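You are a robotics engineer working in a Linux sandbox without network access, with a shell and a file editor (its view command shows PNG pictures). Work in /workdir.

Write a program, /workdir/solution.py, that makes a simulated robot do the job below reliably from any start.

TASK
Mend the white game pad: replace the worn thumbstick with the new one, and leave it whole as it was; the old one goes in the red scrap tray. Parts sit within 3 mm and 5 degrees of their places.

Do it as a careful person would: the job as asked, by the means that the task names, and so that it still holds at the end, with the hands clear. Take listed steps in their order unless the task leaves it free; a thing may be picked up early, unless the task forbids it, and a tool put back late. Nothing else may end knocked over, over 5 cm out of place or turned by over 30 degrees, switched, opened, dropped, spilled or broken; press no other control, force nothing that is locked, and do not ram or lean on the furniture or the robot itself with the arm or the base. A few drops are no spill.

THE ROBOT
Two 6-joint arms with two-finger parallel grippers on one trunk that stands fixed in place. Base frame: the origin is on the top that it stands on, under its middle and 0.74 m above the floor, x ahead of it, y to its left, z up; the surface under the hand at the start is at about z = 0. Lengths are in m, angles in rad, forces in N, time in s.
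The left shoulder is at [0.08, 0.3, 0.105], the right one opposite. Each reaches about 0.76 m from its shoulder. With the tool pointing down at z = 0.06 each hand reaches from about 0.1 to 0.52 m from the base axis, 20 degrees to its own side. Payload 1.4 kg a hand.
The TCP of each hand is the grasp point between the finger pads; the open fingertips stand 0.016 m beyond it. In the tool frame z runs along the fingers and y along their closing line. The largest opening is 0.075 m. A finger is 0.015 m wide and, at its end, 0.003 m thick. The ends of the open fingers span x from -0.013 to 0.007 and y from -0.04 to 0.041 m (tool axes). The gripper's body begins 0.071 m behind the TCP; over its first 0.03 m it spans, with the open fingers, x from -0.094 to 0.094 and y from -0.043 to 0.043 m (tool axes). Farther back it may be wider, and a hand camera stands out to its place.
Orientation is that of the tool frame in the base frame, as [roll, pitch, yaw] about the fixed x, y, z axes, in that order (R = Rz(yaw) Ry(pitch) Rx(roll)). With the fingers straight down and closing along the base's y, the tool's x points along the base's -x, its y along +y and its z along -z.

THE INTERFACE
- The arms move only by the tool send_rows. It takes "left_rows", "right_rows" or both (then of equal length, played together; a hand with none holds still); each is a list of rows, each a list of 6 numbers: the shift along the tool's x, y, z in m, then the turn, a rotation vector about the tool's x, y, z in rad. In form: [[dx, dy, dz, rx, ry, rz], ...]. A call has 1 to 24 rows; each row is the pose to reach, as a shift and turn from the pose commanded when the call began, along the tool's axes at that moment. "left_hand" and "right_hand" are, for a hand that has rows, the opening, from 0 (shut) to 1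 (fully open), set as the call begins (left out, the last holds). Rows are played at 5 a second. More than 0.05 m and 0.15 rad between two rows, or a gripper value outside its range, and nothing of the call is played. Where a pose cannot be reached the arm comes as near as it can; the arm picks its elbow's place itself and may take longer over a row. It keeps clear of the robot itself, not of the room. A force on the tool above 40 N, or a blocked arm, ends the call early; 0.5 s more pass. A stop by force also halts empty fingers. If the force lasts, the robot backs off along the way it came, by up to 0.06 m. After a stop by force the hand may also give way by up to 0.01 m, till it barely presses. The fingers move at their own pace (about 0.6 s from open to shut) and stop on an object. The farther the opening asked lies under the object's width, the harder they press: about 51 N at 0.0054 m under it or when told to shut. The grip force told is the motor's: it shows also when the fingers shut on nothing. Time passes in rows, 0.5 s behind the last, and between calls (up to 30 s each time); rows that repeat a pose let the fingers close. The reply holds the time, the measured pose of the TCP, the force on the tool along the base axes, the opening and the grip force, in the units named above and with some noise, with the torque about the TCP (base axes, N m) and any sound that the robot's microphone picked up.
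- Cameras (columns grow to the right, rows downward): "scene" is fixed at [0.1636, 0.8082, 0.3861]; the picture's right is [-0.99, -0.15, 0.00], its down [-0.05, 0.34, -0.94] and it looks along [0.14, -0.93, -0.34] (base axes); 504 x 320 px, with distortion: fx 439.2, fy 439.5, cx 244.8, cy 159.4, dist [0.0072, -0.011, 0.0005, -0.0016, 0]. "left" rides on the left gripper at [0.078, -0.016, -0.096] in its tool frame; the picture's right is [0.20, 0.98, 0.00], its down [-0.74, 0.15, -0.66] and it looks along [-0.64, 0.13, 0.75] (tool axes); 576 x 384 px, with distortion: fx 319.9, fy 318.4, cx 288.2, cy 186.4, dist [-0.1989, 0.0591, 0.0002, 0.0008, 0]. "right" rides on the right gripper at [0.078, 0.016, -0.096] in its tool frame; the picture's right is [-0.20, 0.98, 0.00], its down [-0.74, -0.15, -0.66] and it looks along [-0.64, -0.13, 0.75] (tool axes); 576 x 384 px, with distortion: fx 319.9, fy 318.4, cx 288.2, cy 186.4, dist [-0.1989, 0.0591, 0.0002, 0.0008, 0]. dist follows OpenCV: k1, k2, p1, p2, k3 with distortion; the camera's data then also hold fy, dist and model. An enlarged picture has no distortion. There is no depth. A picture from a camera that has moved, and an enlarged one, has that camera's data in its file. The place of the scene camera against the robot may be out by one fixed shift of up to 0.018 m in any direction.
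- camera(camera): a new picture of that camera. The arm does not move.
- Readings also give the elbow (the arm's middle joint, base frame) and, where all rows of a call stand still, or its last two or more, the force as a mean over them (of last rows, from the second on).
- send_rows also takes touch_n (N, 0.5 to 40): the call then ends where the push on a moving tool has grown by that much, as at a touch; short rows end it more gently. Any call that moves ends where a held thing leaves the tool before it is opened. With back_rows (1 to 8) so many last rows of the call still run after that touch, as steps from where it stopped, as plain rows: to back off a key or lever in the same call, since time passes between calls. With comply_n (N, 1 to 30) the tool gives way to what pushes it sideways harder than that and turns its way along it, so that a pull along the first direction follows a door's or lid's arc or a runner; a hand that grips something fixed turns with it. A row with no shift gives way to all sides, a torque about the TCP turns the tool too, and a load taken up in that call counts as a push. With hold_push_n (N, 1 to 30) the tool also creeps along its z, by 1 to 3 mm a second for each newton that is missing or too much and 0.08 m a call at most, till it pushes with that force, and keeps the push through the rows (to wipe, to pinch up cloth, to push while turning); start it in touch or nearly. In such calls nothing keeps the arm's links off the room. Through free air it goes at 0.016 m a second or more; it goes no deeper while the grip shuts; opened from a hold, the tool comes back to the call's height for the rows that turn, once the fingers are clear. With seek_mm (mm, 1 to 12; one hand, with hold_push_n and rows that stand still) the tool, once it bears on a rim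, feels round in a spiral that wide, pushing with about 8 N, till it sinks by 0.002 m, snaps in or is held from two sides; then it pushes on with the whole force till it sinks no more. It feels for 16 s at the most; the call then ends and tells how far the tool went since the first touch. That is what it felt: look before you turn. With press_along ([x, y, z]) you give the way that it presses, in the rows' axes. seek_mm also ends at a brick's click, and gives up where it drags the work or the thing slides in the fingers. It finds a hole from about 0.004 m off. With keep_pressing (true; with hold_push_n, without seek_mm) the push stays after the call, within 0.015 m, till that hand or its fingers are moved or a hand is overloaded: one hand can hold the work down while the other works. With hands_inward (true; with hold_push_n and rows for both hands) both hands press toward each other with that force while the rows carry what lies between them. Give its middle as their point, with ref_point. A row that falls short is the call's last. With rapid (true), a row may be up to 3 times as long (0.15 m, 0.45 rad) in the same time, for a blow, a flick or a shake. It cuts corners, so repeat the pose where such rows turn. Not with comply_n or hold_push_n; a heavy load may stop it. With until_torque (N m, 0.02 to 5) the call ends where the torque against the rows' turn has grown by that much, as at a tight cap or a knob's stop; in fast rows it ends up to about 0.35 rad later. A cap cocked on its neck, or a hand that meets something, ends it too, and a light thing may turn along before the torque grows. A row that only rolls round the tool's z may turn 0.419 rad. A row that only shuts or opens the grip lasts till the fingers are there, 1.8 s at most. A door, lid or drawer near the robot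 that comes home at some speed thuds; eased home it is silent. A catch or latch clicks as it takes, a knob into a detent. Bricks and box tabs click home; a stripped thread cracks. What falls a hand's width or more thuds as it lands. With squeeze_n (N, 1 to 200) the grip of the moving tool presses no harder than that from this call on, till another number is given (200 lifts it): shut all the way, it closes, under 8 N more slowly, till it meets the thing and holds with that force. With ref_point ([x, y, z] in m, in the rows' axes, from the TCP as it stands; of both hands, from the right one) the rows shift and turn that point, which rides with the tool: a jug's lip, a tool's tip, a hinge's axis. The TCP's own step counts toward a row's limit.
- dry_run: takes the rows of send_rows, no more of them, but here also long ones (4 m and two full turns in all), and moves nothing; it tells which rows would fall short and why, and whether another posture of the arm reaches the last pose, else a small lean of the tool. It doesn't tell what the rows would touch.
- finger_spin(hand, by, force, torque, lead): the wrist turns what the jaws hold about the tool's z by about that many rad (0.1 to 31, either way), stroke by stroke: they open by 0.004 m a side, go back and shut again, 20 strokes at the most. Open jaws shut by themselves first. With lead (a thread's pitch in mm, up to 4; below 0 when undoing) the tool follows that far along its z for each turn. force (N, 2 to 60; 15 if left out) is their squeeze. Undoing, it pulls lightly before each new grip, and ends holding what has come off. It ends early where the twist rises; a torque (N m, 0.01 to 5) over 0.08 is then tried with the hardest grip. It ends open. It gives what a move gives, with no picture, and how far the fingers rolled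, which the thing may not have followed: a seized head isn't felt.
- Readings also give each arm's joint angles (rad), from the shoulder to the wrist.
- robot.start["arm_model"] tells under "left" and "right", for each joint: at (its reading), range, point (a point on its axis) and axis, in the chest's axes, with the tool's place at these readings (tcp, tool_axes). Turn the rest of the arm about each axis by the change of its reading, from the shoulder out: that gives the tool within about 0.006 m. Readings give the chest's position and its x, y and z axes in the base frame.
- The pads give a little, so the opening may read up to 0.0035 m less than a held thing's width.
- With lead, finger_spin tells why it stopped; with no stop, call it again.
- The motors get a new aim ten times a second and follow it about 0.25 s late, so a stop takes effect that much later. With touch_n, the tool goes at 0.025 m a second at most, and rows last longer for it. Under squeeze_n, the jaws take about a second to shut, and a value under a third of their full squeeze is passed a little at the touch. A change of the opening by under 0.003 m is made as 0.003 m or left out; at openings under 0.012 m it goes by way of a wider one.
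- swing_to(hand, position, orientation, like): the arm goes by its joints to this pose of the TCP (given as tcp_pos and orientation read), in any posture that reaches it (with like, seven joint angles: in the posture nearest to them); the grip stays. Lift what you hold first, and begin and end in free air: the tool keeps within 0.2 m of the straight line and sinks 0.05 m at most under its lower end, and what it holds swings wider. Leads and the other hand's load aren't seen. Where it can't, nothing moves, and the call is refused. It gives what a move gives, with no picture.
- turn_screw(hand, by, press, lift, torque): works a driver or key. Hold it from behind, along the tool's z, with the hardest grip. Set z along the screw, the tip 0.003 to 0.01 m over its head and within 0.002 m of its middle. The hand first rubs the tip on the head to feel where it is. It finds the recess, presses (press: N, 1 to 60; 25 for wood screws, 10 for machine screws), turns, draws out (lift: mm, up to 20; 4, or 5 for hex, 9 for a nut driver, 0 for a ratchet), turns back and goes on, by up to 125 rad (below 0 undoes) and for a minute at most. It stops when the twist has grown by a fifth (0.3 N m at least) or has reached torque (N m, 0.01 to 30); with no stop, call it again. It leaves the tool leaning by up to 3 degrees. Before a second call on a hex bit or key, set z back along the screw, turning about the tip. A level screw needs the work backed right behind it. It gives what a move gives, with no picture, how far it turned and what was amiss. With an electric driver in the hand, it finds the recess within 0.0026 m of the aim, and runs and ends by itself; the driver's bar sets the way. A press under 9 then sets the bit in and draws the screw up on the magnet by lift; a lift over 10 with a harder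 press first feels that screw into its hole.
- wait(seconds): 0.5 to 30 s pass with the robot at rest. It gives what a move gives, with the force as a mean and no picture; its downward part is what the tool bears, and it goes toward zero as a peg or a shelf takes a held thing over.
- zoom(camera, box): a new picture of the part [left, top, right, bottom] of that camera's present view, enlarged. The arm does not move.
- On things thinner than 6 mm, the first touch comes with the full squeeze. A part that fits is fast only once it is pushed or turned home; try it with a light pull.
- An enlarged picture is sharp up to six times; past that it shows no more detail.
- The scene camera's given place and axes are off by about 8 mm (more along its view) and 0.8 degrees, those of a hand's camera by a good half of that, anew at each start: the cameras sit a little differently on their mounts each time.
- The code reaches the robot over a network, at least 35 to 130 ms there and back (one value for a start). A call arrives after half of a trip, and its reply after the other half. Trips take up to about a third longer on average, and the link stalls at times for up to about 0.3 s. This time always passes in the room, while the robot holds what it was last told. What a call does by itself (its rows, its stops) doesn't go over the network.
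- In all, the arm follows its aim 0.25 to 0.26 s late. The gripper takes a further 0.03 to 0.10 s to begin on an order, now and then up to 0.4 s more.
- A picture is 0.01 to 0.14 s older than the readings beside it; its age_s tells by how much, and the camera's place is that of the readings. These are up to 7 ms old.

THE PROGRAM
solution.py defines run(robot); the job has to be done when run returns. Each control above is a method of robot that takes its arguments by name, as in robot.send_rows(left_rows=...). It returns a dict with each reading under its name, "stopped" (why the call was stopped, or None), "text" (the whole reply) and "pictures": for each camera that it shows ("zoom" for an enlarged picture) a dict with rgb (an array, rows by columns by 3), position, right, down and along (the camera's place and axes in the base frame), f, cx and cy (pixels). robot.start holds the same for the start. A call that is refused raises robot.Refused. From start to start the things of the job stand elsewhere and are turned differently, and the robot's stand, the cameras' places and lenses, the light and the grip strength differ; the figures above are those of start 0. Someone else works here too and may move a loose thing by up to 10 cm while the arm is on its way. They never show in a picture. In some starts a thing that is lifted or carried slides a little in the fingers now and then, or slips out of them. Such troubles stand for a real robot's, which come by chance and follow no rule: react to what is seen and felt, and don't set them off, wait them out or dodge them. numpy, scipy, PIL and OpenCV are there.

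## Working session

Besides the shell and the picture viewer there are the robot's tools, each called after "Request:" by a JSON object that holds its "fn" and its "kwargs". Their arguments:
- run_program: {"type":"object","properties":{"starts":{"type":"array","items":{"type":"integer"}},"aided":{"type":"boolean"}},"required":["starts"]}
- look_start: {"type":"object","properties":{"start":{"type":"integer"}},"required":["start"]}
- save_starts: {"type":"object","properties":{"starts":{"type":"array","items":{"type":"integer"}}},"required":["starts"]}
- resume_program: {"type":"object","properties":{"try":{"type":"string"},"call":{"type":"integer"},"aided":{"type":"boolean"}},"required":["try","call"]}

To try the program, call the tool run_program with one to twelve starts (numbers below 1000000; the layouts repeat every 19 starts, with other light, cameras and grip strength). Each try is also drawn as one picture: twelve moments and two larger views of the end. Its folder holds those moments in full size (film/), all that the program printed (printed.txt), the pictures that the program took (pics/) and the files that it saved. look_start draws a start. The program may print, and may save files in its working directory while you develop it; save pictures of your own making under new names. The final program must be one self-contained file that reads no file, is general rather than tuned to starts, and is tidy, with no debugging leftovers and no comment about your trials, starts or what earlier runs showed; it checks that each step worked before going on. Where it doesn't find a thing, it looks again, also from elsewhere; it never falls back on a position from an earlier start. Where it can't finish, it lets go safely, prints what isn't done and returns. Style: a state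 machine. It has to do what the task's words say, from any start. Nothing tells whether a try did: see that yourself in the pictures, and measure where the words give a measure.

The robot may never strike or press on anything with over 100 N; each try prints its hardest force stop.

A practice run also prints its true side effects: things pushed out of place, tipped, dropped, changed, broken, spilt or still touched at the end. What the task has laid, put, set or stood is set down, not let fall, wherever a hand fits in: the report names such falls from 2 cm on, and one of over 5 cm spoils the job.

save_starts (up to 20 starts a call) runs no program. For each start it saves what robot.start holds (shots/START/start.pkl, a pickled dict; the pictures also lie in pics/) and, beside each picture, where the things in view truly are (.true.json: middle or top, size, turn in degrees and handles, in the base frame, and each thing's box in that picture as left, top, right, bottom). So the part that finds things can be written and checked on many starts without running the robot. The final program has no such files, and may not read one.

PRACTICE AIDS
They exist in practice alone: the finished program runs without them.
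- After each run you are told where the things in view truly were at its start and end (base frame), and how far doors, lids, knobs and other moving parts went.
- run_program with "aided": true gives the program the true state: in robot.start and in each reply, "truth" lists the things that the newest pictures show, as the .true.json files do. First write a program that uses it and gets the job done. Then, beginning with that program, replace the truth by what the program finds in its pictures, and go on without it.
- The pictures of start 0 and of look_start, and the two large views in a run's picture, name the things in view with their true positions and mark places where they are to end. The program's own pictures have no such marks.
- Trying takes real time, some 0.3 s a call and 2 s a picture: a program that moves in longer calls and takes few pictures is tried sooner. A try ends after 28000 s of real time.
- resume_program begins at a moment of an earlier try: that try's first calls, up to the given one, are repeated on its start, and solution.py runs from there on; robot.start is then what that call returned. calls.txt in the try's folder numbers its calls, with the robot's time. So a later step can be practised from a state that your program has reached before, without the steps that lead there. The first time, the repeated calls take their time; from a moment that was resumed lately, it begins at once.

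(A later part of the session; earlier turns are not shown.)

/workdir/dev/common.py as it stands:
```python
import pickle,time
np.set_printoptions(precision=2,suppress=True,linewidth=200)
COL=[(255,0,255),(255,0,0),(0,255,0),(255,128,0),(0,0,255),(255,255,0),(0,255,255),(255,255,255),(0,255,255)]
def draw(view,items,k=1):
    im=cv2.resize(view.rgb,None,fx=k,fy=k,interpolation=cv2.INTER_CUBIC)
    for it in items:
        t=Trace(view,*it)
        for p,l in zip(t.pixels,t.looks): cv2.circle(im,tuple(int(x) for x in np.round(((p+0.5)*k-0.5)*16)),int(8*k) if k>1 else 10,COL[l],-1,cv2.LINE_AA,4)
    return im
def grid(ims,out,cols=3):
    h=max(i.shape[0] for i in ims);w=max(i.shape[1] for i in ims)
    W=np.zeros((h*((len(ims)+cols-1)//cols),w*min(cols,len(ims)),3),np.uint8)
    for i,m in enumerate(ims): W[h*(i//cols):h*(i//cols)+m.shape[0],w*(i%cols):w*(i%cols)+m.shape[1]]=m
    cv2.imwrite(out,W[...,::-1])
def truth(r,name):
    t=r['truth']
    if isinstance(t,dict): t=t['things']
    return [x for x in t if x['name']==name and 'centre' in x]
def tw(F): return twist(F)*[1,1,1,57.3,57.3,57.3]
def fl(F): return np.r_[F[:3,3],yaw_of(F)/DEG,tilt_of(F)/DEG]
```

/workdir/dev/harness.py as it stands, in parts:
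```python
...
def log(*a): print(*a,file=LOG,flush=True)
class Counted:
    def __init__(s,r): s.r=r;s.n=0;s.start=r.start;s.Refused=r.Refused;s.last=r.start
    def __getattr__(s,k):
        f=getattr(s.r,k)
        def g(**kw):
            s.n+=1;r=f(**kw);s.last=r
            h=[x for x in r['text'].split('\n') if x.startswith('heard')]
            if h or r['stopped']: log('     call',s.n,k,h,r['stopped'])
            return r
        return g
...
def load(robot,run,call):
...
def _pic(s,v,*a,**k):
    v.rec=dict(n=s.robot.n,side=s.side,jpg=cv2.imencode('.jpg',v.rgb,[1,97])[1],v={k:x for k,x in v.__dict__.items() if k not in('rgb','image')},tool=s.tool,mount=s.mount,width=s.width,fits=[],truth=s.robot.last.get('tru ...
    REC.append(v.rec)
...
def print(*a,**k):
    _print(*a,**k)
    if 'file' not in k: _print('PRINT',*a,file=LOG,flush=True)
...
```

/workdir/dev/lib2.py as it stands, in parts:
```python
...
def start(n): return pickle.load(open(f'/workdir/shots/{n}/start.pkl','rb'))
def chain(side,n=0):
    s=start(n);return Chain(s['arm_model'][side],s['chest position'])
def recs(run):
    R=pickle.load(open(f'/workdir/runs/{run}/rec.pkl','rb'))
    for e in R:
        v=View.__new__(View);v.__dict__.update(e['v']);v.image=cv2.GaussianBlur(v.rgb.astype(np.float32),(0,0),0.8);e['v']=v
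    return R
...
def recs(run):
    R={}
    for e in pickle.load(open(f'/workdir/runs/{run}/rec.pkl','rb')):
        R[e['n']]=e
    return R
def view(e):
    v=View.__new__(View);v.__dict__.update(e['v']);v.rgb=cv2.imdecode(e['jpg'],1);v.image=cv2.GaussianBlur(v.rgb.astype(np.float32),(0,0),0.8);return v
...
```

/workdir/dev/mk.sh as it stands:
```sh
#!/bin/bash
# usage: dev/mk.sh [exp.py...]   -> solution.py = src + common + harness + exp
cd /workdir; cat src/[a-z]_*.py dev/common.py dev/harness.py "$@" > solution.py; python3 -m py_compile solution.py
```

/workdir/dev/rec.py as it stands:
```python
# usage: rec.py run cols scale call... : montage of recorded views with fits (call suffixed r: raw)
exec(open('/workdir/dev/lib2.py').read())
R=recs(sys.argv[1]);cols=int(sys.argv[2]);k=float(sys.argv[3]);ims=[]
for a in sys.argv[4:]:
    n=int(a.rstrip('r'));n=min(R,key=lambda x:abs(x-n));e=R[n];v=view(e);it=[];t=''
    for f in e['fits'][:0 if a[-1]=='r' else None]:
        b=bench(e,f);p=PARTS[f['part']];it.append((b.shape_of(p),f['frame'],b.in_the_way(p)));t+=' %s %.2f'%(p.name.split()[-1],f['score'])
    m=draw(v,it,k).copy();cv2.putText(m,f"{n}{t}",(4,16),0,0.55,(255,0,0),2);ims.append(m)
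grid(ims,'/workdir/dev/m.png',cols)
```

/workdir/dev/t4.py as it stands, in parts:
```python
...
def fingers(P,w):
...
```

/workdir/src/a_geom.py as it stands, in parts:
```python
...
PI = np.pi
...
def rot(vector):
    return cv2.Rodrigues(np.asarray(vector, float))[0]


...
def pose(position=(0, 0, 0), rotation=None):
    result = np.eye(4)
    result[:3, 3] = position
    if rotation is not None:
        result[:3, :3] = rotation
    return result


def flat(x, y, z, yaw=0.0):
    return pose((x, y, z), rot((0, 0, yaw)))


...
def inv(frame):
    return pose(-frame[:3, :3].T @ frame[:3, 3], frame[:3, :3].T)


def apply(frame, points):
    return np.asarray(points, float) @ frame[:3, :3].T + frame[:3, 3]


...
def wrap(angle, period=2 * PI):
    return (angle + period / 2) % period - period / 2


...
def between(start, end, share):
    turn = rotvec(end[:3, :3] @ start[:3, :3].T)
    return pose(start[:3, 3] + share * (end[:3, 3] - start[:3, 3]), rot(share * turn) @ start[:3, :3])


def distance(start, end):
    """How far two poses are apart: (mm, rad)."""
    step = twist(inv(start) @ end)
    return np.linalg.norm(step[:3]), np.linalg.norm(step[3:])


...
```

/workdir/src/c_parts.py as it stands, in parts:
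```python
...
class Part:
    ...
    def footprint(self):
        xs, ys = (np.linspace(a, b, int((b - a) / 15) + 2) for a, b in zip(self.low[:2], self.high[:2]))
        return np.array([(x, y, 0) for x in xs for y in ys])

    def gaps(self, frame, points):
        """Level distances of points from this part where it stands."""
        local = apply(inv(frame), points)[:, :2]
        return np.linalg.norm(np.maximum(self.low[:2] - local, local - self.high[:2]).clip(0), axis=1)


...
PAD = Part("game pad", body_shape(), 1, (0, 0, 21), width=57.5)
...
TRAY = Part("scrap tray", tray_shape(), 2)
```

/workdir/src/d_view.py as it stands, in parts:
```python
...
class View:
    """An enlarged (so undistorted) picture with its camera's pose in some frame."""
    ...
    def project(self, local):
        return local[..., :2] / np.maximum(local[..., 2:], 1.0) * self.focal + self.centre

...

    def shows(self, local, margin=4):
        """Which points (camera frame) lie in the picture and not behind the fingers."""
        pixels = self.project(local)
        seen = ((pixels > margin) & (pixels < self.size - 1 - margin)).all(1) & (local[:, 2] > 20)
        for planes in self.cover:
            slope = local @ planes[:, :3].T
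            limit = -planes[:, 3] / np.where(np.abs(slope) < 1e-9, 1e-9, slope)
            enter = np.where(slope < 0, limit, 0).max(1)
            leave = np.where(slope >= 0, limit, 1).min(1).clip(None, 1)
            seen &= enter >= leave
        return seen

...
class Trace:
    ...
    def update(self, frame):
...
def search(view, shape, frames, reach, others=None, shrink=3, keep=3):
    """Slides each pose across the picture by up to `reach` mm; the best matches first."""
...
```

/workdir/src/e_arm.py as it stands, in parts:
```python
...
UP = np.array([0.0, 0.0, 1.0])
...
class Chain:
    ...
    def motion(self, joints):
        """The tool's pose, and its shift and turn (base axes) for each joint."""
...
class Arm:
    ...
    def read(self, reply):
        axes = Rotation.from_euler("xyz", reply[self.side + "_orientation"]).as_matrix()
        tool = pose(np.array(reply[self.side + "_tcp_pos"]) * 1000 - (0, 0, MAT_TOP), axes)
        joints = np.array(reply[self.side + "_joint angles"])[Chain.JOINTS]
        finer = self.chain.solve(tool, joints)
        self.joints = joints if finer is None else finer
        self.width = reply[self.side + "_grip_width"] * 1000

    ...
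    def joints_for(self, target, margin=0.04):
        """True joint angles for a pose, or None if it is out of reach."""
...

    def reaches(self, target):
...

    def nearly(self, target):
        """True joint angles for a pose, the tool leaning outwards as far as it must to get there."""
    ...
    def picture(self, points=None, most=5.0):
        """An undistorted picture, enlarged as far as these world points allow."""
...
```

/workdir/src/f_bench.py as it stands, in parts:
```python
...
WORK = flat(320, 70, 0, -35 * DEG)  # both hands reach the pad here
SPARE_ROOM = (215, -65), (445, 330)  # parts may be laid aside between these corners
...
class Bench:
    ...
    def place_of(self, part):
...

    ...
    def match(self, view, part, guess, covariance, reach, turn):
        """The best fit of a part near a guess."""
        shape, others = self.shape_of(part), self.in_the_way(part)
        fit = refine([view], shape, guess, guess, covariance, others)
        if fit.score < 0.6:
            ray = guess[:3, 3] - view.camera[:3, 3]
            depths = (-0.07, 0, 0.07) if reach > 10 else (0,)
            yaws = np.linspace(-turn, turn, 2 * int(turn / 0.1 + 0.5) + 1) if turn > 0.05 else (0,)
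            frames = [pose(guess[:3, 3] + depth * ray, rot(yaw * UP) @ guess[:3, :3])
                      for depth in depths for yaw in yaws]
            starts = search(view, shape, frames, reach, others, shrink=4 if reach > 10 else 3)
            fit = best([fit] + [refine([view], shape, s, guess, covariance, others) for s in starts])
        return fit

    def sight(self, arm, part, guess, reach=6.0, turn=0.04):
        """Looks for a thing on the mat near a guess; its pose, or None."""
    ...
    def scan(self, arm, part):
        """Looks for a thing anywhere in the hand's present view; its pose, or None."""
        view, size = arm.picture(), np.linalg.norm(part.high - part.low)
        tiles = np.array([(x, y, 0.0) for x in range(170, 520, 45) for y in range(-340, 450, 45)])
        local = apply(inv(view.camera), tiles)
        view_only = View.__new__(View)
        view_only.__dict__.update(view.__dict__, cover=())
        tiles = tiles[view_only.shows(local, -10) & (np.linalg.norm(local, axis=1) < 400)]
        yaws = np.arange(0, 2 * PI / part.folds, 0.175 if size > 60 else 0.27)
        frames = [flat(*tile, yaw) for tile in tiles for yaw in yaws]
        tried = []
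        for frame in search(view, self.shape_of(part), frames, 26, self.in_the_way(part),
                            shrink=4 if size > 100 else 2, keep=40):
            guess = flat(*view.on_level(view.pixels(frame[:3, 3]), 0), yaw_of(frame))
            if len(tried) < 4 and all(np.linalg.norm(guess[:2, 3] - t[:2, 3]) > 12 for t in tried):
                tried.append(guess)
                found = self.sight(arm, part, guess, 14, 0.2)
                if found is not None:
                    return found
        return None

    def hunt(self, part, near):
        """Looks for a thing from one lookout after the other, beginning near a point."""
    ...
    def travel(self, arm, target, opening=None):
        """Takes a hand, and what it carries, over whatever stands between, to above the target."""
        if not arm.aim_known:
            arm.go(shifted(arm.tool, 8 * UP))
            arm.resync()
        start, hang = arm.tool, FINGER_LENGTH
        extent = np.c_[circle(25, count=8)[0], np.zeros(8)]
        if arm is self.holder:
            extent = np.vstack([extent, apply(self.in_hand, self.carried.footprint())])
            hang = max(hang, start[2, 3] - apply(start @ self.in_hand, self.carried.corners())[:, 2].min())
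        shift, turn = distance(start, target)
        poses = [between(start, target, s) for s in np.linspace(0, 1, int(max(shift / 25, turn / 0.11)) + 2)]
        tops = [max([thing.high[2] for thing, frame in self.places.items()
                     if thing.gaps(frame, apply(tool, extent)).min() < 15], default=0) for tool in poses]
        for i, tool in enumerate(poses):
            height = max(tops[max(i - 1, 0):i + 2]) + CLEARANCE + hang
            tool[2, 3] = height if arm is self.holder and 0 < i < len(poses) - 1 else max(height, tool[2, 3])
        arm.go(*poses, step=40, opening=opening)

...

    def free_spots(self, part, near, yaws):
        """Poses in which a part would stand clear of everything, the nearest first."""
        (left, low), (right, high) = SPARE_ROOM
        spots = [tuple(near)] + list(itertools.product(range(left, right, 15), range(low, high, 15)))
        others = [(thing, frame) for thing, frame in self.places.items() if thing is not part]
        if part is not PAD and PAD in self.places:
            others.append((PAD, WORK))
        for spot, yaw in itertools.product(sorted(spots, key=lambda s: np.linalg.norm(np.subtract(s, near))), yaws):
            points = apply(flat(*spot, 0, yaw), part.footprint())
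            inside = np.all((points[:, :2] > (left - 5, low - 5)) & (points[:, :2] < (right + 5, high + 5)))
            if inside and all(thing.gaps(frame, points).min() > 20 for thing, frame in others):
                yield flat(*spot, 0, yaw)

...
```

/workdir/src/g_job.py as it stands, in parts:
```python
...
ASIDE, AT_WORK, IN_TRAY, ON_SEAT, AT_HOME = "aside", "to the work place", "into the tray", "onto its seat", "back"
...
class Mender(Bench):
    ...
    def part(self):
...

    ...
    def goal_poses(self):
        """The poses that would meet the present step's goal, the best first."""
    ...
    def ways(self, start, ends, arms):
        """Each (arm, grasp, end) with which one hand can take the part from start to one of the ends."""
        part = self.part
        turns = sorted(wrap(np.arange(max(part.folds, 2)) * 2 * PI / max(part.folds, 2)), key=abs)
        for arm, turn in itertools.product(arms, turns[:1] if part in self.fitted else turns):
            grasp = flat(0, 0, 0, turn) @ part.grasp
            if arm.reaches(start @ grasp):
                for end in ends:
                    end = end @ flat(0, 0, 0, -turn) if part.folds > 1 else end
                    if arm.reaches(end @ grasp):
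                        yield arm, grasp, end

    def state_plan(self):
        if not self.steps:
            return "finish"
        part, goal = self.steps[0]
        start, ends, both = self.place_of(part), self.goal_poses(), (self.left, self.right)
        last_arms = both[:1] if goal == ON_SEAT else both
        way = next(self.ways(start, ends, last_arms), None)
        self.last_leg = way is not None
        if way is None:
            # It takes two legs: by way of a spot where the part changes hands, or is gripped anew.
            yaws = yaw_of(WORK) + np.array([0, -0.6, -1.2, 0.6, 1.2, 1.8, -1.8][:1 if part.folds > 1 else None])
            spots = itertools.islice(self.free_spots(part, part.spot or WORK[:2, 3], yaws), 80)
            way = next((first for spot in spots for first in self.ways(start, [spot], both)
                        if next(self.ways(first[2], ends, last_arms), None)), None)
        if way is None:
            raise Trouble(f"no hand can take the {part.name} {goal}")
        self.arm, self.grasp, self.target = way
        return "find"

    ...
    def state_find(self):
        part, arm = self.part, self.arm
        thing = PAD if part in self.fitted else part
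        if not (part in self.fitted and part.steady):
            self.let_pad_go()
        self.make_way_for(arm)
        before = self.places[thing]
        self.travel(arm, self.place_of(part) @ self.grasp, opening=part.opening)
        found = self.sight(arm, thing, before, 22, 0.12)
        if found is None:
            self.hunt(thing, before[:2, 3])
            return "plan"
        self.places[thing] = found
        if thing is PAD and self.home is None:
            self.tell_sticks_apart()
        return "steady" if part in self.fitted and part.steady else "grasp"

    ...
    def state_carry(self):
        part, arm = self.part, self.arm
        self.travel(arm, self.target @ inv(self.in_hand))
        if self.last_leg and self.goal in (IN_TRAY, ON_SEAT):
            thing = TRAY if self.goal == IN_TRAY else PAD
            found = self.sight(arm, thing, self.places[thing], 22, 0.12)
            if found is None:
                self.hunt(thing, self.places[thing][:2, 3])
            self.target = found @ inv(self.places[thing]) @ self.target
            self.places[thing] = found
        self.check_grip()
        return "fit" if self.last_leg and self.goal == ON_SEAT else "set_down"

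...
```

```bash
cd /workdir && python3 - <<'E'
s=open('dev/harness.py').read()
s=s.replace("s.n+=1;r=f(**kw);s.last=r\n","s.n+=1;r=f(**kw)\n            if 'time' in r: s.last=r\n            if 'truth' in r: s.truth=r['truth']\n")
s=s.replace("s.last=r.start\n","s.last=r.start;s.truth=r.start.get('truth')\n",1)
s=s.replace("truth=s.robot.last.get('truth')","truth=s.robot.truth")
s=s.replace("if h or r['stopped']","if h or r.get('stopped')").replace("h,r['stopped'])","h,r.get('stopped'))")
open('dev/harness.py','w').write(s)
E
head -20 dev/harness.py; dev/mk.sh
```

```text
# ---------------- development harness (not part of the final program) ----------------
import os
PARTS={p.name:p for p in (CROSS,DISC,PLATE,CAP,BRACKET,WORN,SOUND,NEW,PAD,TRAY)}
REC=[];LOG=open('log.txt','w')
def log(*a): print(*a,file=LOG,flush=True)
class Counted:
    def __init__(s,r): s.r=r;s.n=0;s.start=r.start;s.Refused=r.Refused;s.last=r.start;s.truth=r.start.get('truth')
    def __getattr__(s,k):
        f=getattr(s.r,k)
        def g(**kw):
            s.n+=1;r=f(**kw)
            if 'time' in r: s.last=r
            if 'truth' in r: s.truth=r['truth']
            h=[x for x in r['text'].split('\n') if x.startswith('heard')]
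            if h or r.get('stopped'): log('     call',s.n,k,h,r.get('stopped'))
            return r
        return g
class Pk(pickle.Pickler):
    def persistent_id(s,o):
        if isinstance(o,Part): return ('part',o.name)
```

Request:
{"fn": "run_program", "kwargs": {"starts": [0], "aided": true}}

```text
start 0: the program ran to its end; ended at 96 s after 32 calls; force stops 0; side effects: none; picture: runs/032_start0/film.png
truly, at the start (base frame, m): game pad body middle [0.262, 0.23, 0.029], turned -82.0 degrees; thumbstick middle [0.225, -0.045, 0.027], turned -90.0 degrees; thumbstick middle [0.281, 0.206, 0.041], turned -82.0 degrees; stick bracket middle [0.282, 0.233, 0.029], turned -82.0 degrees; face plate middle [0.285, 0.233, 0.033], turned -82.0 degrees; direction cross middle [0.287, 0.285, 0.051], turned -82.0 degrees; button disc middle [0.301, 0.184, 0.052], turned -82.0 degrees; worn thumbstick middle [0.274, 0.258, 0.041], turned -82.0 degrees; red scrap tray middle [0.305, -0.14, 0.019], turned -90.0 degrees; beige work mat middle [0.305, 0.115, 0.003], turned -90.0 degrees; game pad leaflet middle [0.589, 0.149, 0.133], turned -93.0 degrees; white usb plug middle [0.424, 0.6, 0.006], turned 180.0 degrees; blue usb plug middle [0.461, 0.6, 0.006], turned -180.0 degrees; blue usb plug middle [0.499, 0.6, 0.006], turned 180.0 degrees
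truly, at the end (base frame, m): game pad body middle [0.262, 0.23, 0.029], turned -82.0 degrees; thumbstick middle [0.225, -0.045, 0.027], turned -90.0 degrees; thumbstick middle [0.281, 0.206, 0.041], turned -82.0 degrees; stick bracket middle [0.282, 0.233, 0.029], turned -82.0 degrees; face plate middle [0.285, 0.233, 0.033], turned -82.0 degrees; direction cross middle [0.287, 0.285, 0.051], turned -82.0 degrees; button disc middle [0.301, 0.184, 0.052], turned -82.0 degrees; worn thumbstick middle [0.274, 0.258, 0.041], turned -82.0 degrees; red scrap tray top [0.305, -0.14, 0.01], turned -90.0 degrees; red scrap tray middle [0.305, -0.14, 0.019], turned -90.0 degrees; beige work mat middle [0.305, 0.115, 0.003], turned -90.0 degrees; game pad leaflet middle [0.589, 0.149, 0.133], turned -93.0 degrees; white usb plug middle [0.424, 0.6, 0.006], turned 180.0 degrees; blue usb plug middle [0.461, 0.6, 0.006], turned -180.0 degrees; blue usb plug middle [0.499, 0.6, 0.006], turned 180.0 degrees
Trouble in state 'find': the left arm cannot reach [279. 112.  84.]
```

```bash
cd /workdir && cat runs/032_start0/log.txt; cat runs/032_start0/calls.txt | cut -c1-150 | head -40; python3 - <<'E'
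exec(open('dev/lib2.py').read())
c=chain('left');print(c.low,c.high,c.rest);print(c.points,c.axes)
E
```

```text
[0] SURVEY ('new thumbstick', 'aside') t=0 real=0
   calib #2 left 0.84 [-4.   2.2  6.2 -0.   0.   0.1]
   calib #4 right 0.67 [-2.1  2.2  6.2  0.1 -0.  -0.1]
   #8 l pad 0.14 len 309 d [-0.3 -0.5 -0.7  0.1  0.1 -1.3]
   #9 l pad 0.15 len 373 d [11.4 -3.3 13.  -1.  -2.   8.5]
   #10 l pad 0.05 len 554 d [ -1.3 -10.3   4.4  -0.7  -0.5 -10.8]
   #11 l pad 0.32 len 1751 d [-0.  -1.7 -3.   0.5  0.8  4.2]
   #14 l pad 0.29 len 466 d [ 10.7   3.6  -9.7  -1.4  -1.5 -16.4]
   #15 l pad 0.06 len 371 d [-13.1  -5.1 -10.    0.3   1.7   2. ]
   #16 l pad 0.70 len 2751 d [-4.9  6.1 -4.6  0.3 -3.4 -1.5]
   calib #19 right 0.83 [-2.1  2.2  5.7  0.2  0.  -0.2]
   #21 r tray 0.61 len 831 d [ 2.6 -0.1 -2.8 -0.4 -0.4  1.3]
   #24 r thumbstick 0.74 len 1237 d [-0.1 -1.6  3.6  0.7 -2.6  0.8]
[24] PLAN ('new thumbstick', 'aside') t=64 real=94
   way left [226. -41.   0.  -1.   0.] -> [230. -50.   0. -35.   0.] True
[24] FIND ('new thumbstick', 'aside') t=64 real=94
   #27 l thumbstick 0.16 len 1249 d [-10.3 -21.6  -6.6  -0.4  -0.4   1.8]
   #31 r thumbstick 0.72 len 1987 d [ 0.5  0.  -0.1 -0.1  0.5 11.4]
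[31] PLAN ('new thumbstick', 'aside') t=88 real=114
   way left [224. -39.   0.  88.   0.] -> [ 230.  -50.    0. -125.    0.] True
[31] FIND ('new thumbstick', 'aside') t=88 real=114
PRINT Trouble in state 'find': the left arm cannot reach [279. 112.  84.]
[32] RECOVER ('new thumbstick', 'aside') t=96 real=116
1 0.8 s swing_to
2 0.8 s zoom
3 1.9 s swing_to
4 1.9 s zoom
5 4.5 s send_rows
6 8.1 s send_rows
7 8.2 s zoom
8 20.6 s zoom
9 22.1 s zoom
10 23.1 s zoom
11 24.2 s zoom
12 27.6 s send_rows
13 27.7 s zoom
14 44.5 s zoom
15 45.6 s zoom
16 46.6 s zoom
17 51.1 s send_rows
18 53.7 s send_rows
19 53.7 s zoom
20 53.9 s zoom
21 59.4 s zoom
22 64.0 s send_rows
23 64.1 s zoom
24 67.4 s zoom
25 71.9 s send_rows
26 77.4 s send_rows
27 77.4 s zoom
28 83.1 s send_rows
29 87.8 s send_rows
30 87.8 s zoom
31 91.5 s zoom
32 95.9 s send_rows
[-2.58 -1.54  0.03 -1.54  0.03 -2.06] [3.02 2.06 3.05 1.54 3.11 2.06] [0.01 0.44 1.33 1.37 1.55 0.02]
[[ 60.  300.   58. ]
 [ 80.  299.8  98.9]
 [191.6 298.7 338.2]
 [443.5 296.2 349.6]
 [483.4 295.9 275.8]
 [444.  295.6 240.3]] [[ 0.    0.   -1.  ]
 [ 0.01  1.    0.  ]
 [ 0.01  1.    0.  ]
 [ 0.01  1.    0.  ]
 [ 1.   -0.01  0.  ]
 [-0.    0.02  1.  ]]
```

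```bash
cd /workdir && python3 dev/rec.py 032_start0 3 1 11 16 24 27 31 21
```

```text
(no output)
```

View /workdir/dev/m.png

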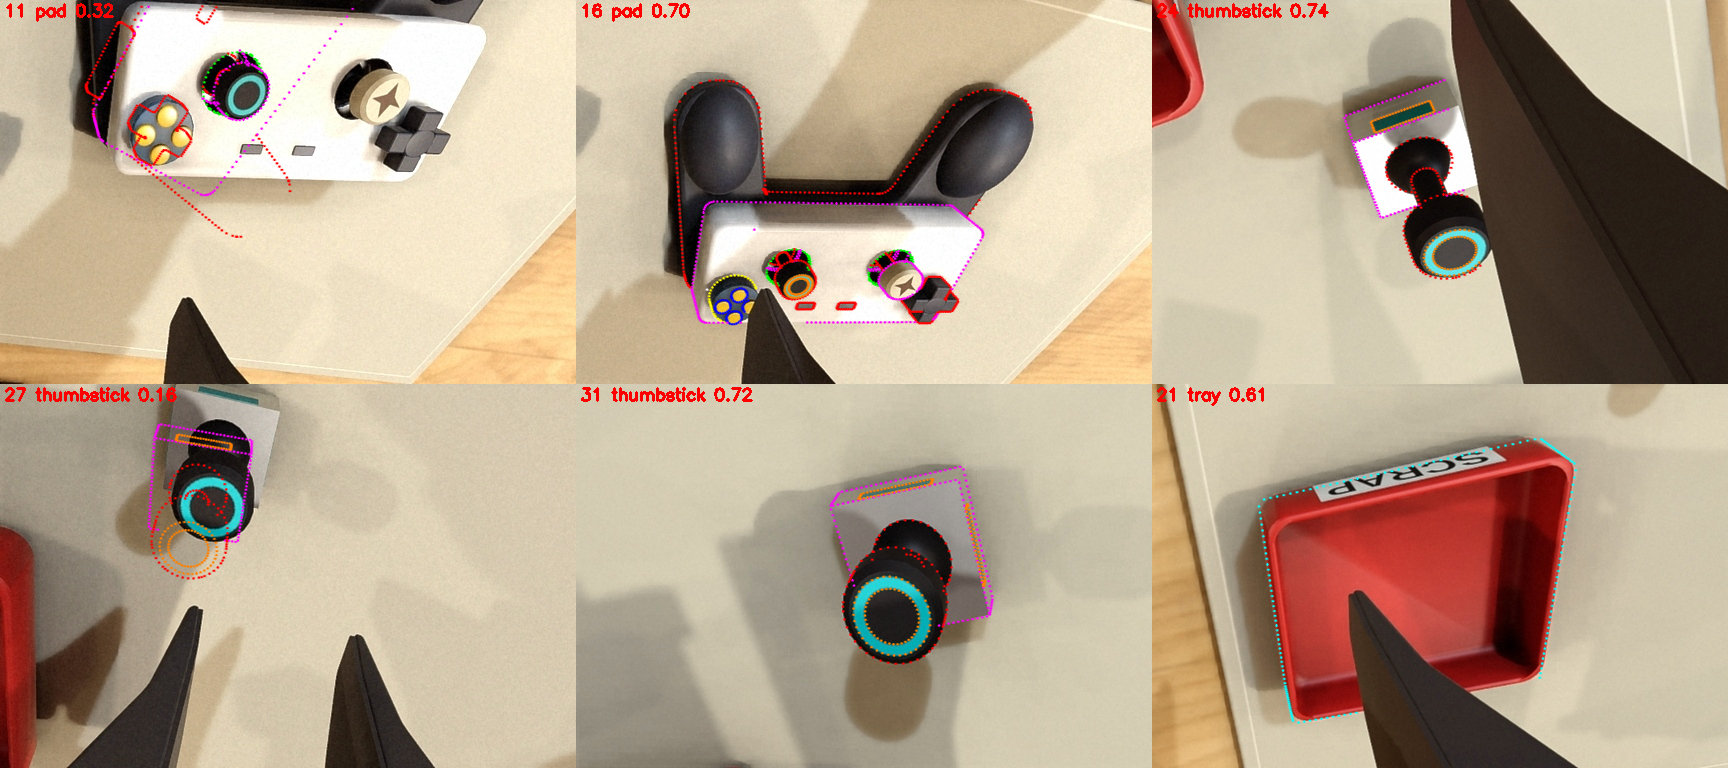

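```bash
cd /workdir && python3 - <<'E'
import re
def sub(f,a,b,n=1):
    s=open(f).read();assert a in s,(f,a);open(f,'w').write(s.replace(a,b,n))
f='src/f_bench.py'
sub(f,'''            ray = guess[:3, 3] - view.camera[:3, 3]
            depths = (-0.07, 0, 0.07) if reach > 10 else (0,)
            yaws = np.linspace(-turn, turn, 2 * int(turn / 0.1 + 0.5) + 1) if turn > 0.05 else (0,)
            frames = [pose(guess[:3, 3] + depth * ray, rot(yaw * UP) @ guess[:3, :3])
                      for depth in depths for yaw in yaws]
            starts = search(view, shape, frames, reach, others, shrink=4 if reach > 10 else 3)
''','''            eye, depths = view.camera[:3, 3], (0.93, 1, 1.07) if reach > 10 else (1,)
            steps = 20 * np.arange(-int(reach / 20 + 0.3), int(reach / 20 + 0.3) + 1)
            points = [guess[:3, 3] + (x, y, 0) for x in steps for y in steps if np.hypot(x, y) < reach + 6]
            yaws = np.linspace(-turn, turn, 2 * int(turn / 0.1 + 0.5) + 1) if turn > 0.05 else (0,)
            frames = [pose(eye + depth * (point - eye), rot(yaw * UP) @ guess[:3, :3])
                      for point in points for depth in depths for yaw in yaws]
            starts = search(view, shape, frames, min(reach, 15), others, shrink=4 if reach > 10 else 3)
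''')
sub(f,'''        view_only = View.__new__(View)
        view_only.__dict__.update(view.__dict__, cover=())
        tiles = tiles[view_only.shows(local, -10) & (np.linalg.norm(local, axis=1) < 400)]
''','''        tiles = tiles[view.spans(local, -10) & (np.linalg.norm(local, axis=1) < 400)]
''')
sub('src/d_view.py','''    def shows(self, local, margin=4):
        """Which points (camera frame) lie in the picture and not behind the fingers."""
        pixels = self.project(local)
        seen = ((pixels > margin) & (pixels < self.size - 1 - margin)).all(1) & (local[:, 2] > 20)
''','''    def spans(self, local, margin):
        """Which points (camera frame) lie in the picture."""
        pixels = self.project(local)
        return ((pixels > margin) & (pixels < self.size - 1 - margin)).all(1) & (local[:, 2] > 20)

    def shows(self, local):
        """Which points (camera frame) lie in the picture and not behind the fingers."""
        seen = self.spans(local, 4)
''')
sub(f,'''        shift, turn = distance(start, target)
        poses = [between(start, target, s) for s in np.linspace(0, 1, int(max(shift / 25, turn / 0.11)) + 2)]
''','''        # The hand turns the way that its wrist allows, which need not be the short one.
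        swing = (arm.nearly(target) - arm.links) @ arm.chain.motion(arm.links)[1][5]
        unturned = pose(target[:3, 3], rot(-swing * UP) @ target[:3, :3])
        shift, turn = distance(start, unturned)
        poses = []
        for share in np.linspace(0, 1, int(max(shift / 25, (turn + abs(swing)) / 0.11)) + 2):
            tool = between(start, unturned, share)
            poses.append(pose(tool[:3, 3], rot(share * swing * UP) @ tool[:3, :3]))
''')
sub(f,'''    def free_spots(self, part, near, yaws):
        """Poses in which a part would stand clear of everything, the nearest first."""
        (left, low), (right, high) = SPARE_ROOM
        spots = [tuple(near)] + list(itertools.product(range(left, right, 15), range(low, high, 15)))
        others = [(thing, frame) for thing, frame in self.places.items() if thing is not part]
        if part is not PAD and PAD in self.places:
            others.append((PAD, WORK))
        for spot''','''    def is_clear(self, part, frame):
        """Whether a part would stand clear of everything else, and of the work place."""
        others = [(thing, place) for thing, place in self.places.items() if thing is not part]
        if part is not PAD:
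            others.append((PAD, WORK))
        return all(thing.gaps(place, apply(frame, part.footprint())).min() > 20 for thing, place in others)

    def free_spots(self, part, near, yaws):
        """Poses in which a part would stand clear, the nearest first."""
        (left, low), (right, high) = SPARE_ROOM
        spots = [tuple(near)] + list(itertools.product(range(left, right, 15), range(low, high, 15)))
        for spot''')
sub(f,"if inside and all(thing.gaps(frame, points).min() > 20 for thing, frame in others):","if inside and self.is_clear(part, flat(*spot, 0, yaw)):")
f='src/g_job.py'
sub(f,'''        turns = sorted(wrap(np.arange(max(part.folds, 2)) * 2 * PI / max(part.folds, 2)), key=abs)
        for arm, turn in itertools.product(arms, turns[:1] if part in self.fitted else turns):
            grasp = flat(0, 0, 0, turn) @ part.grasp
            if arm.reaches(start @ grasp):
                for end in ends:
                    end = end @ flat(0, 0, 0, -turn) if part.folds > 1 else end
                    if arm.reaches(end @ grasp):
                        yield arm, grasp, end
''','''        count = 1 if part in self.fitted else max(part.folds, 2)
        for arm in arms:
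            turns = [flat(0, 0, 0, 2 * PI * k / count) for k in range(count)]
            turns = [turn for turn in turns if arm.reaches(start @ turn @ part.grasp)]
            if part.folds > 1:
                turns.sort(key=lambda turn: abs(arm.joints_for(start @ turn @ part.grasp)[5]))
            for turn, end in itertools.product(turns, ends):
                end = end @ inv(turn) if part.folds > 1 else end
                if arm.reaches(end @ turn @ part.grasp):
                    yield arm, turn @ part.grasp, end
''')
sub(f,'''        start, ends, both = self.place_of(part), self.goal_poses(), (self.left, self.right)
''','''        if goal == ASIDE and part not in self.fitted and self.is_clear(part, self.places[part]):
            return "next"
        start, ends, both = self.place_of(part), self.goal_poses(), (self.left, self.right)
''')
sub(f,"found = self.sight(arm, thing, before, 22, 0.12)","found = self.sight(arm, thing, before, 40, 0.12)")
sub(f,'''            found = self.sight(arm, thing, self.places[thing], 22, 0.12)
            if found is None:
                self.hunt(thing, self.places[thing][:2, 3])
            self.target = found @ inv(self.places[thing]) @ self.target
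            self.places[thing] = found
''','''            found = self.sight(arm, thing, self.places[thing], 40, 0.12)
            if found is None:
                self.hunt(thing, self.places[thing][:2, 3])
            else:
                self.places[thing] = found
            self.target = self.goal_poses()[0] @ inv(before) @ self.target
            if found is None:
                return "carry"
''')
sub(f,'''            thing = TRAY if self.goal == IN_TRAY else PAD
''','''            thing, before = TRAY if self.goal == IN_TRAY else PAD, self.goal_poses()[0]
''')
E
dev/mk.sh
```

```text
(no output)
```

Request:
{"fn": "run_program", "kwargs": {"starts": [0], "aided": true}}

```text
start 0: the program crashed; ended at 78 s after 25 calls; force stops 0; side effects: none; picture: runs/033_start0/film.png
truly, at the start (base frame, m): game pad body middle [0.262, 0.23, 0.029], turned -82.0 degrees; thumbstick middle [0.225, -0.045, 0.027], turned -90.0 degrees; thumbstick middle [0.281, 0.206, 0.041], turned -82.0 degrees; stick bracket middle [0.282, 0.233, 0.029], turned -82.0 degrees; face plate middle [0.285, 0.233, 0.033], turned -82.0 degrees; direction cross middle [0.287, 0.285, 0.051], turned -82.0 degrees; button disc middle [0.301, 0.184, 0.052], turned -82.0 degrees; worn thumbstick middle [0.274, 0.258, 0.041], turned -82.0 degrees; red scrap tray middle [0.305, -0.14, 0.019], turned -90.0 degrees; beige work mat middle [0.305, 0.115, 0.003], turned -90.0 degrees; game pad leaflet middle [0.589, 0.149, 0.133], turned -93.0 degrees; white usb plug middle [0.424, 0.6, 0.006], turned 180.0 degrees; blue usb plug middle [0.461, 0.6, 0.006], turned -180.0 degrees; blue usb plug middle [0.499, 0.6, 0.006], turned 180.0 degrees
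truly, at the end (base frame, m): game pad body middle [0.262, 0.23, 0.029], turned -82.0 degrees; thumbstick middle [0.225, -0.045, 0.027], turned -90.0 degrees; thumbstick middle [0.281, 0.206, 0.041], turned -82.0 degrees; stick bracket middle [0.282, 0.233, 0.029], turned -82.0 degrees; face plate middle [0.285, 0.233, 0.033], turned -82.0 degrees; direction cross middle [0.287, 0.285, 0.051], turned -82.0 degrees; button disc middle [0.301, 0.184, 0.052], turned -82.0 degrees; worn thumbstick middle [0.274, 0.258, 0.041], turned -82.0 degrees; red scrap tray top [0.305, -0.14, 0.01], turned -90.0 degrees; red scrap tray middle [0.305, -0.14, 0.019], turned -90.0 degrees; beige work mat middle [0.305, 0.115, 0.003], turned -90.0 degrees; game pad leaflet middle [0.589, 0.149, 0.133], turned -93.0 degrees; white usb plug middle [0.424, 0.6, 0.006], turned 180.0 degrees; blue usb plug middle [0.461, 0.6, 0.006], turned -180.0 degrees; blue usb plug middle [0.499, 0.6, 0.006], turned 180.0 degrees
Traceback (most recent call last):
  File "solution.py", line 1546, in run
    else: Mender(robot).run()
          ~~~~~~~~~~~~~~~~~^^
  File "solution.py", line 1172, in run
    state = getattr(self, "state_" + state)()
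  File "solution.py", line 1511, in g
    if after: after(s,r,*a,**k)
              ~~~~~^^^^^^^^^^^^
  File "solution.py", line 1535, in <lambda>
    wrap_(Mender,'state_plan',lambda s,r:s.steps and log('   way',s.arm.side,fl(s.place_of(s.part)).round(),'->',fl(s.target).round(),s.last_leg))
                                                                  ^^^^^^^^^^
AttributeError: 'NoneType' object has no attribute 'side'
```

```bash
cd /workdir && sed -i "s/lambda s,r:s.steps and log('   way'/lambda s,r:r=='find' and log('   way'/" dev/harness.py && tail -3 runs/033_start0/log.txt; cat > dev/rs.sh <<'E'
#!/bin/bash
# usage: dev/rs.sh RUN call
cd /workdir; echo "RESUME=('$1',$2)" > dev/resume_.py; dev/mk.sh dev/resume_.py
E
chmod +x dev/rs.sh; dev/rs.sh 033_start0 25; which pyflakes; python3 -m pyflakes --version
```

```text
   #24 r thumbstick 0.00 len 0 d [0. 0. 0. 0. 0. 0.]
   #25 r thumbstick 0.74 len 1216 d [-0.  -2.5  2.6  0.4 -2.6  0.8]
[25] PLAN ('new thumbstick', 'aside') t=72 real=108which: no pyflakes in (/usr/local/sbin:/usr/local/bin:/usr/sbin:/usr/bin:/sbin:/bin)
python3.13: No module named pyflakes
```

Request:
{"fn": "resume_program", "kwargs": {"try": "033_start0", "call": 25, "aided": true}}

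```text
start 0: the program ran to its end; ended at 144 s after 44 calls; force stops 0; side effects: gamepad plate is still touched; picture: runs/034_start0/film.png
truly, at the start (base frame, m): game pad body middle [0.262, 0.23, 0.029], turned -82.0 degrees; thumbstick middle [0.225, -0.045, 0.027], turned -90.0 degrees; thumbstick middle [0.281, 0.206, 0.041], turned -82.0 degrees; stick bracket middle [0.282, 0.233, 0.029], turned -82.0 degrees; face plate middle [0.285, 0.233, 0.033], turned -82.0 degrees; direction cross middle [0.287, 0.285, 0.051], turned -82.0 degrees; button disc middle [0.301, 0.184, 0.052], turned -82.0 degrees; worn thumbstick middle [0.274, 0.258, 0.041], turned -82.0 degrees; red scrap tray middle [0.305, -0.14, 0.019], turned -90.0 degrees; beige work mat middle [0.305, 0.115, 0.003], turned -90.0 degrees; game pad leaflet middle [0.589, 0.149, 0.133], turned -93.0 degrees; white usb plug middle [0.424, 0.6, 0.006], turned 180.0 degrees; blue usb plug middle [0.461, 0.6, 0.006], turned -180.0 degrees; blue usb plug middle [0.499, 0.6, 0.006], turned 180.0 degrees
truly, at the end (base frame, m): game pad body middle [0.324, 0.069, 0.029], turned -33.0 degrees; thumbstick middle [0.225, -0.045, 0.027], turned -90.0 degrees; thumbstick middle [0.354, 0.068, 0.041], turned -33.0 degrees; stick bracket middle [0.335, 0.086, 0.029], turned -33.0 degrees; face plate middle [0.336, 0.088, 0.033], turned -33.0 degrees; direction cross middle [0.328, 0.097, 0.058], turned -46.0 degrees; button disc middle [0.384, 0.068, 0.052], turned -33.0 degrees; worn thumbstick middle [0.311, 0.096, 0.041], turned -33.0 degrees; beige work mat middle [0.305, 0.115, 0.003], turned -90.0 degrees; red scrap tray middle [0.305, -0.14, 0.019], turned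 -90.0 degrees; game pad leaflet middle [0.589, 0.149, 0.133], turned -93.0 degrees
Done: new thumbstick aside
Done: game pad to the work place
Trouble in state 'set_down': the direction cross is not where it was
```

```bash
cd /workdir && cat runs/034_start0/log.txt | cut -c1-150
```

```text
[25] PLAN ('new thumbstick', 'aside') t=78 real=44
[25] NEXT ('new thumbstick', 'aside') t=78 real=44
PRINT Done: new thumbstick aside
[25] PLAN ('game pad', 'to the work place') t=78 real=44
   way left [276. 220.   0. -84.   0.] -> [320.  70.   0. -35.   0.] True
[25] FIND ('game pad', 'to the work place') t=78 real=44
   #28 l pad 0.80 len 1793 d [-2.2  0.1  2.2 -0.2  0.  -0. ]
[29] GRASP ('game pad', 'to the work place') t=88 real=52
   land [ 1.1 -1.4  1.5  0.4  0.6 -0. ] sag [-1. -3. -1. -1. -2. -2.]
   #31 l pad 0.77 len 2064 d [-0.3 -0.1 -1.1  0.2 -0.2  0. ]
   grip (0, 45) w 57.7
[32] CARRY ('game pad', 'to the work place') t=94 real=58
   #34 l pad 0.75 len 1899 d [ 0.1 -0.1  0.  -0.1  0.  -0. ]
[34] SET_DOWN ('game pad', 'to the work place') t=98 real=64
   from z 22.5
   dip 11 z 16.9 [-5.3  5.7  3.2]
   grip (75,) w 74.5
   #39 l pad 0.79 len 2544 d [-0.2  1.3 -3.5 -0.3  0.3  0.1]
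[39] NEXT ('game pad', 'to the work place') t=106 real=73
PRINT Done: game pad to the work place
[39] PLAN ('direction cross', 'aside') t=106 real=73
   way left [282. 108.  40. -35.   0.] -> [250. 185.   0. -35.   0.] True
[39] FIND ('direction cross', 'aside') t=106 real=73
   #41 l pad 0.80 len 1388 d [ 1.8  0.8  1.5  0.1 -0.2 -0.1]
[41] STEADY ('direction cross', 'aside') t=109 real=76
   #45 r pad 0.75 len 1977 d [ 1.5 30.   7.1  1.1  0.3  0.3]
   #47 r pad 0.75 len 1951 d [-2.2  0.3 -1.1 -0.1 -0.   0.1]
   from z 55.6
   dip 4 z 55.3 [-1.  -3.5  3.6]
   strain right -10.0 [-0.3  0.9  1.6 -0.1 -0.4  0.1] [-3.4 -6.8 12.3]
[50] GRASP ('direction cross', 'aside') t=128 real=93
   land [ 0.7 -0.1  0.3  0.1  0.2 -0. ] sag [-1. -4. -1. -2. -1. -2.]
   #52 l pad 0.78 len 1404 d [ 0.2 -0.6 -0.7  0.  -0.  -0. ]
   grip (0, 45) w 22.0
[53] PULL ('direction cross', 'aside') t=133 real=100
     call 54 send_rows ['heard: pop'] None
   strain left 6 [-0.3  0.4 -6.1  0.  -1.  -0.1] [ 1.  -1.4 -2.6]
   #55 l cross 0.67 len 595 d [ 0.8  0.  -0.8 -0.9 -0.3 -0.7]
   #56 l pad 0.76 len 971 d [-0.2  1.2  0.2  0.   0.   0.1]
   MEASURE [ 1.7 -0.   5.5 -1.1 -1.3 -0.6]
[56] LIFT ('direction cross', 'aside') t=134 real=104
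   #57 l cross 0.72 len 599 d [ 0.2 -0.  -0.2 -0.4 -0.2 -0.2]
   #58 l pad 0.75 len 973 d [-0.1  0.  -0.   0.   0.   0. ]
   MEASURE [ 1.9 -0.1  5.4 -1.5 -1.6 -0.9]
   #60 l cross 0.70 len 602 d [-0.2 -0.   0.2 -0.1  0.1  0. ]
   #61 l pad 0.73 len 1126 d [-0.6 -0.8  0.   0.   0.1 -0.2]
   MEASURE [ 1.3  0.5 15.2 -0.3 -0.1  0.2]
[61] CARRY ('direction cross', 'aside') t=137 real=112
   #63 l cross 0.72 len 601 d [ 0.  -0.  -0.   0.   0.1  0. ]
[63] SET_DOWN ('direction cross', 'aside') t=139 real=115
   from z 94.1
   dip 11 z 92.3 [-3.8  5.6 -0.5]
   grip (36,) w 35.7
   #68 l cross 0.00 len 0 d [0. 0. 0. 0. 0. 0.]
   #69 l cross 0.33 len 198 d [-18.7 -28.7  -4.1  -0.1   1.6  -1.6]
PRINT Trouble in state 'set_down': the direction cross is not where it was
[69] RECOVER ('direction cross', 'aside') t=144 real=126
```

```bash
cd /workdir && sed -n 58,70p runs/034_start0/calls.txt; ls runs/034_start0 runs/034_start0/film; python3 - <<'E'
exec(open('dev/lib2.py').read())
R=recs('034_start0')
for n in (60,61,63,68,69):
    print(n,R[n]['tool'][:3,3],R[n]['tool'][:3,2],R[n]['fits'][0]['in_hand'][:3,3])
E
python3 dev/rec.py 034_start0 3 1 47 52 55 61 63 69
```

```text
58 134.8 s zoom
59 136.9 s send_rows
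60 137.0 s zoom
61 137.1 s zoom
62 138.6 s send_rows
63 138.7 s zoom
64 139.8 s send_rows
65 140.6 s send_rows
66 141.9 s send_rows
67 143.9 s send_rows
68 144.0 s zoom
69 144.2 s zoom
runs/034_start0:
calls.txt
ck.pkl
film
film.png
log.txt
pics
printed.txt
rec.pkl
solution.py

runs/034_start0/film:
00_0s.png
01_27s.png
02_34s.png
03_58s.png
04_68s.png
05_83s.png
06_88s.png
07_100s.png
08_106s.png
09_123s.png
10_131s.png
11_144s.png
60 [280.1  109.75  75.  ] [ 0.    0.02 -1.  ] [-4.38  0.02 19.92]
61 [280.1  109.75  75.  ] [ 0.    0.02 -1.  ] [-4.17 -0.02 19.69]
63 [281.12 107.58  81.07] [ 0.    0.01 -1.  ] [-4.17 -0.02 19.69]
68 [302.71  85.89 111.88] [ 0.01  0.03 -1.  ] [-4.18 -0.02 19.71]
69 [302.71  85.89 111.88] [ 0.01  0.03 -1.  ] [-4.18 -0.02 19.71]
```

View /workdir/dev/m.png

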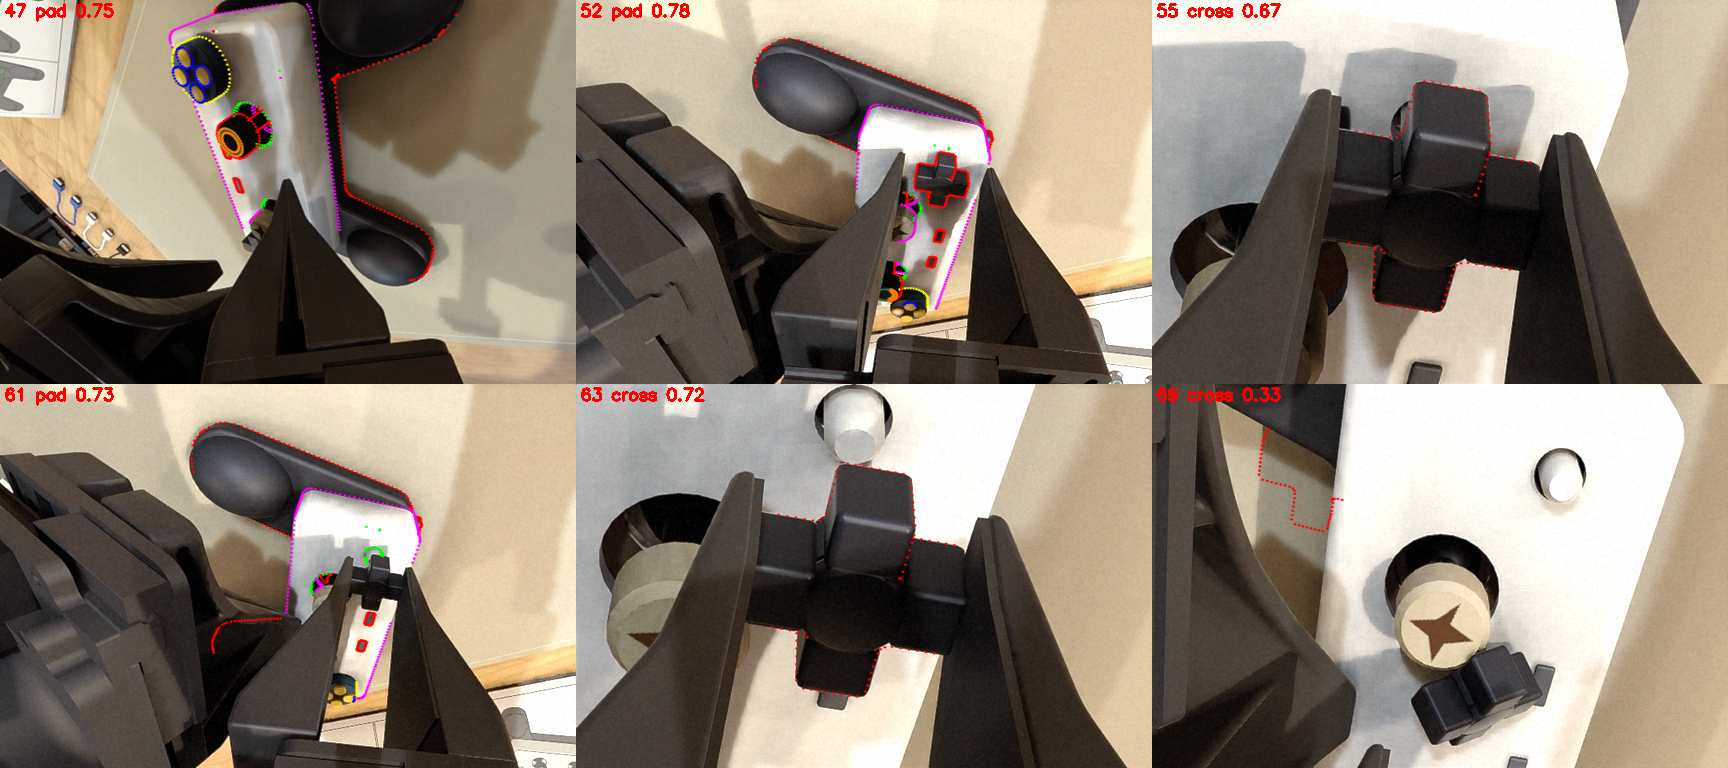

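```bash
cd /workdir && cat > dev/y2.py <<'E'
def main(robot):
    m,state=load(robot,'034_start0',61)
    f=robot.r.send_rows
    def g(**k):
        r=f(**k);log(np.round(np.array(k['left_rows'])*1000,1));log(r['text'][:700]);return r
    robot.r.send_rows=g
    m.state_carry()
E
dev/mk.sh dev/y2.py
```

```text
(no output)
```

Request:
{"fn": "resume_program", "kwargs": {"try": "034_start0", "call": 61}}

```text
start 0: the program ran to its end; ended at 138 s after 2 calls; force stops 0; side effects: gamepad plate is still touched; gamepad cross is still touched; picture: runs/035_start0/film.png
truly, at the start (base frame, m): game pad body middle [0.262, 0.23, 0.029], turned -82.0 degrees; thumbstick middle [0.225, -0.045, 0.027], turned -90.0 degrees; thumbstick middle [0.281, 0.206, 0.041], turned -82.0 degrees; stick bracket middle [0.282, 0.233, 0.029], turned -82.0 degrees; face plate middle [0.285, 0.233, 0.033], turned -82.0 degrees; direction cross middle [0.287, 0.285, 0.051], turned -82.0 degrees; button disc middle [0.301, 0.184, 0.052], turned -82.0 degrees; worn thumbstick middle [0.274, 0.258, 0.041], turned -82.0 degrees; red scrap tray middle [0.305, -0.14, 0.019], turned -90.0 degrees; beige work mat middle [0.305, 0.115, 0.003], turned -90.0 degrees; game pad leaflet middle [0.589, 0.149, 0.133], turned -93.0 degrees; white usb plug middle [0.424, 0.6, 0.006], turned 180.0 degrees; blue usb plug middle [0.461, 0.6, 0.006], turned -180.0 degrees; blue usb plug middle [0.499, 0.6, 0.006], turned 180.0 degrees
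truly, at the end (base frame, m): game pad body middle [0.324, 0.069, 0.029], turned -33.0 degrees; thumbstick middle [0.225, -0.045, 0.027], turned -90.0 degrees; thumbstick middle [0.354, 0.068, 0.041], turned -33.0 degrees; stick bracket middle [0.335, 0.086, 0.029], turned -33.0 degrees; face plate middle [0.336, 0.088, 0.033], turned -33.0 degrees; direction cross middle [0.301, 0.122, 0.073], turned -32.0 degrees; button disc middle [0.384, 0.068, 0.052], turned -33.0 degrees; worn thumbstick middle [0.311, 0.096, 0.041], turned -33.0 degrees; beige work mat middle [0.305, 0.115, 0.003], turned -90.0 degrees; red scrap tray middle [0.305, -0.14, 0.019], turned -90.0 degrees; game pad leaflet middle [0.589, 0.149, 0.133], turned -93.0 degrees
```

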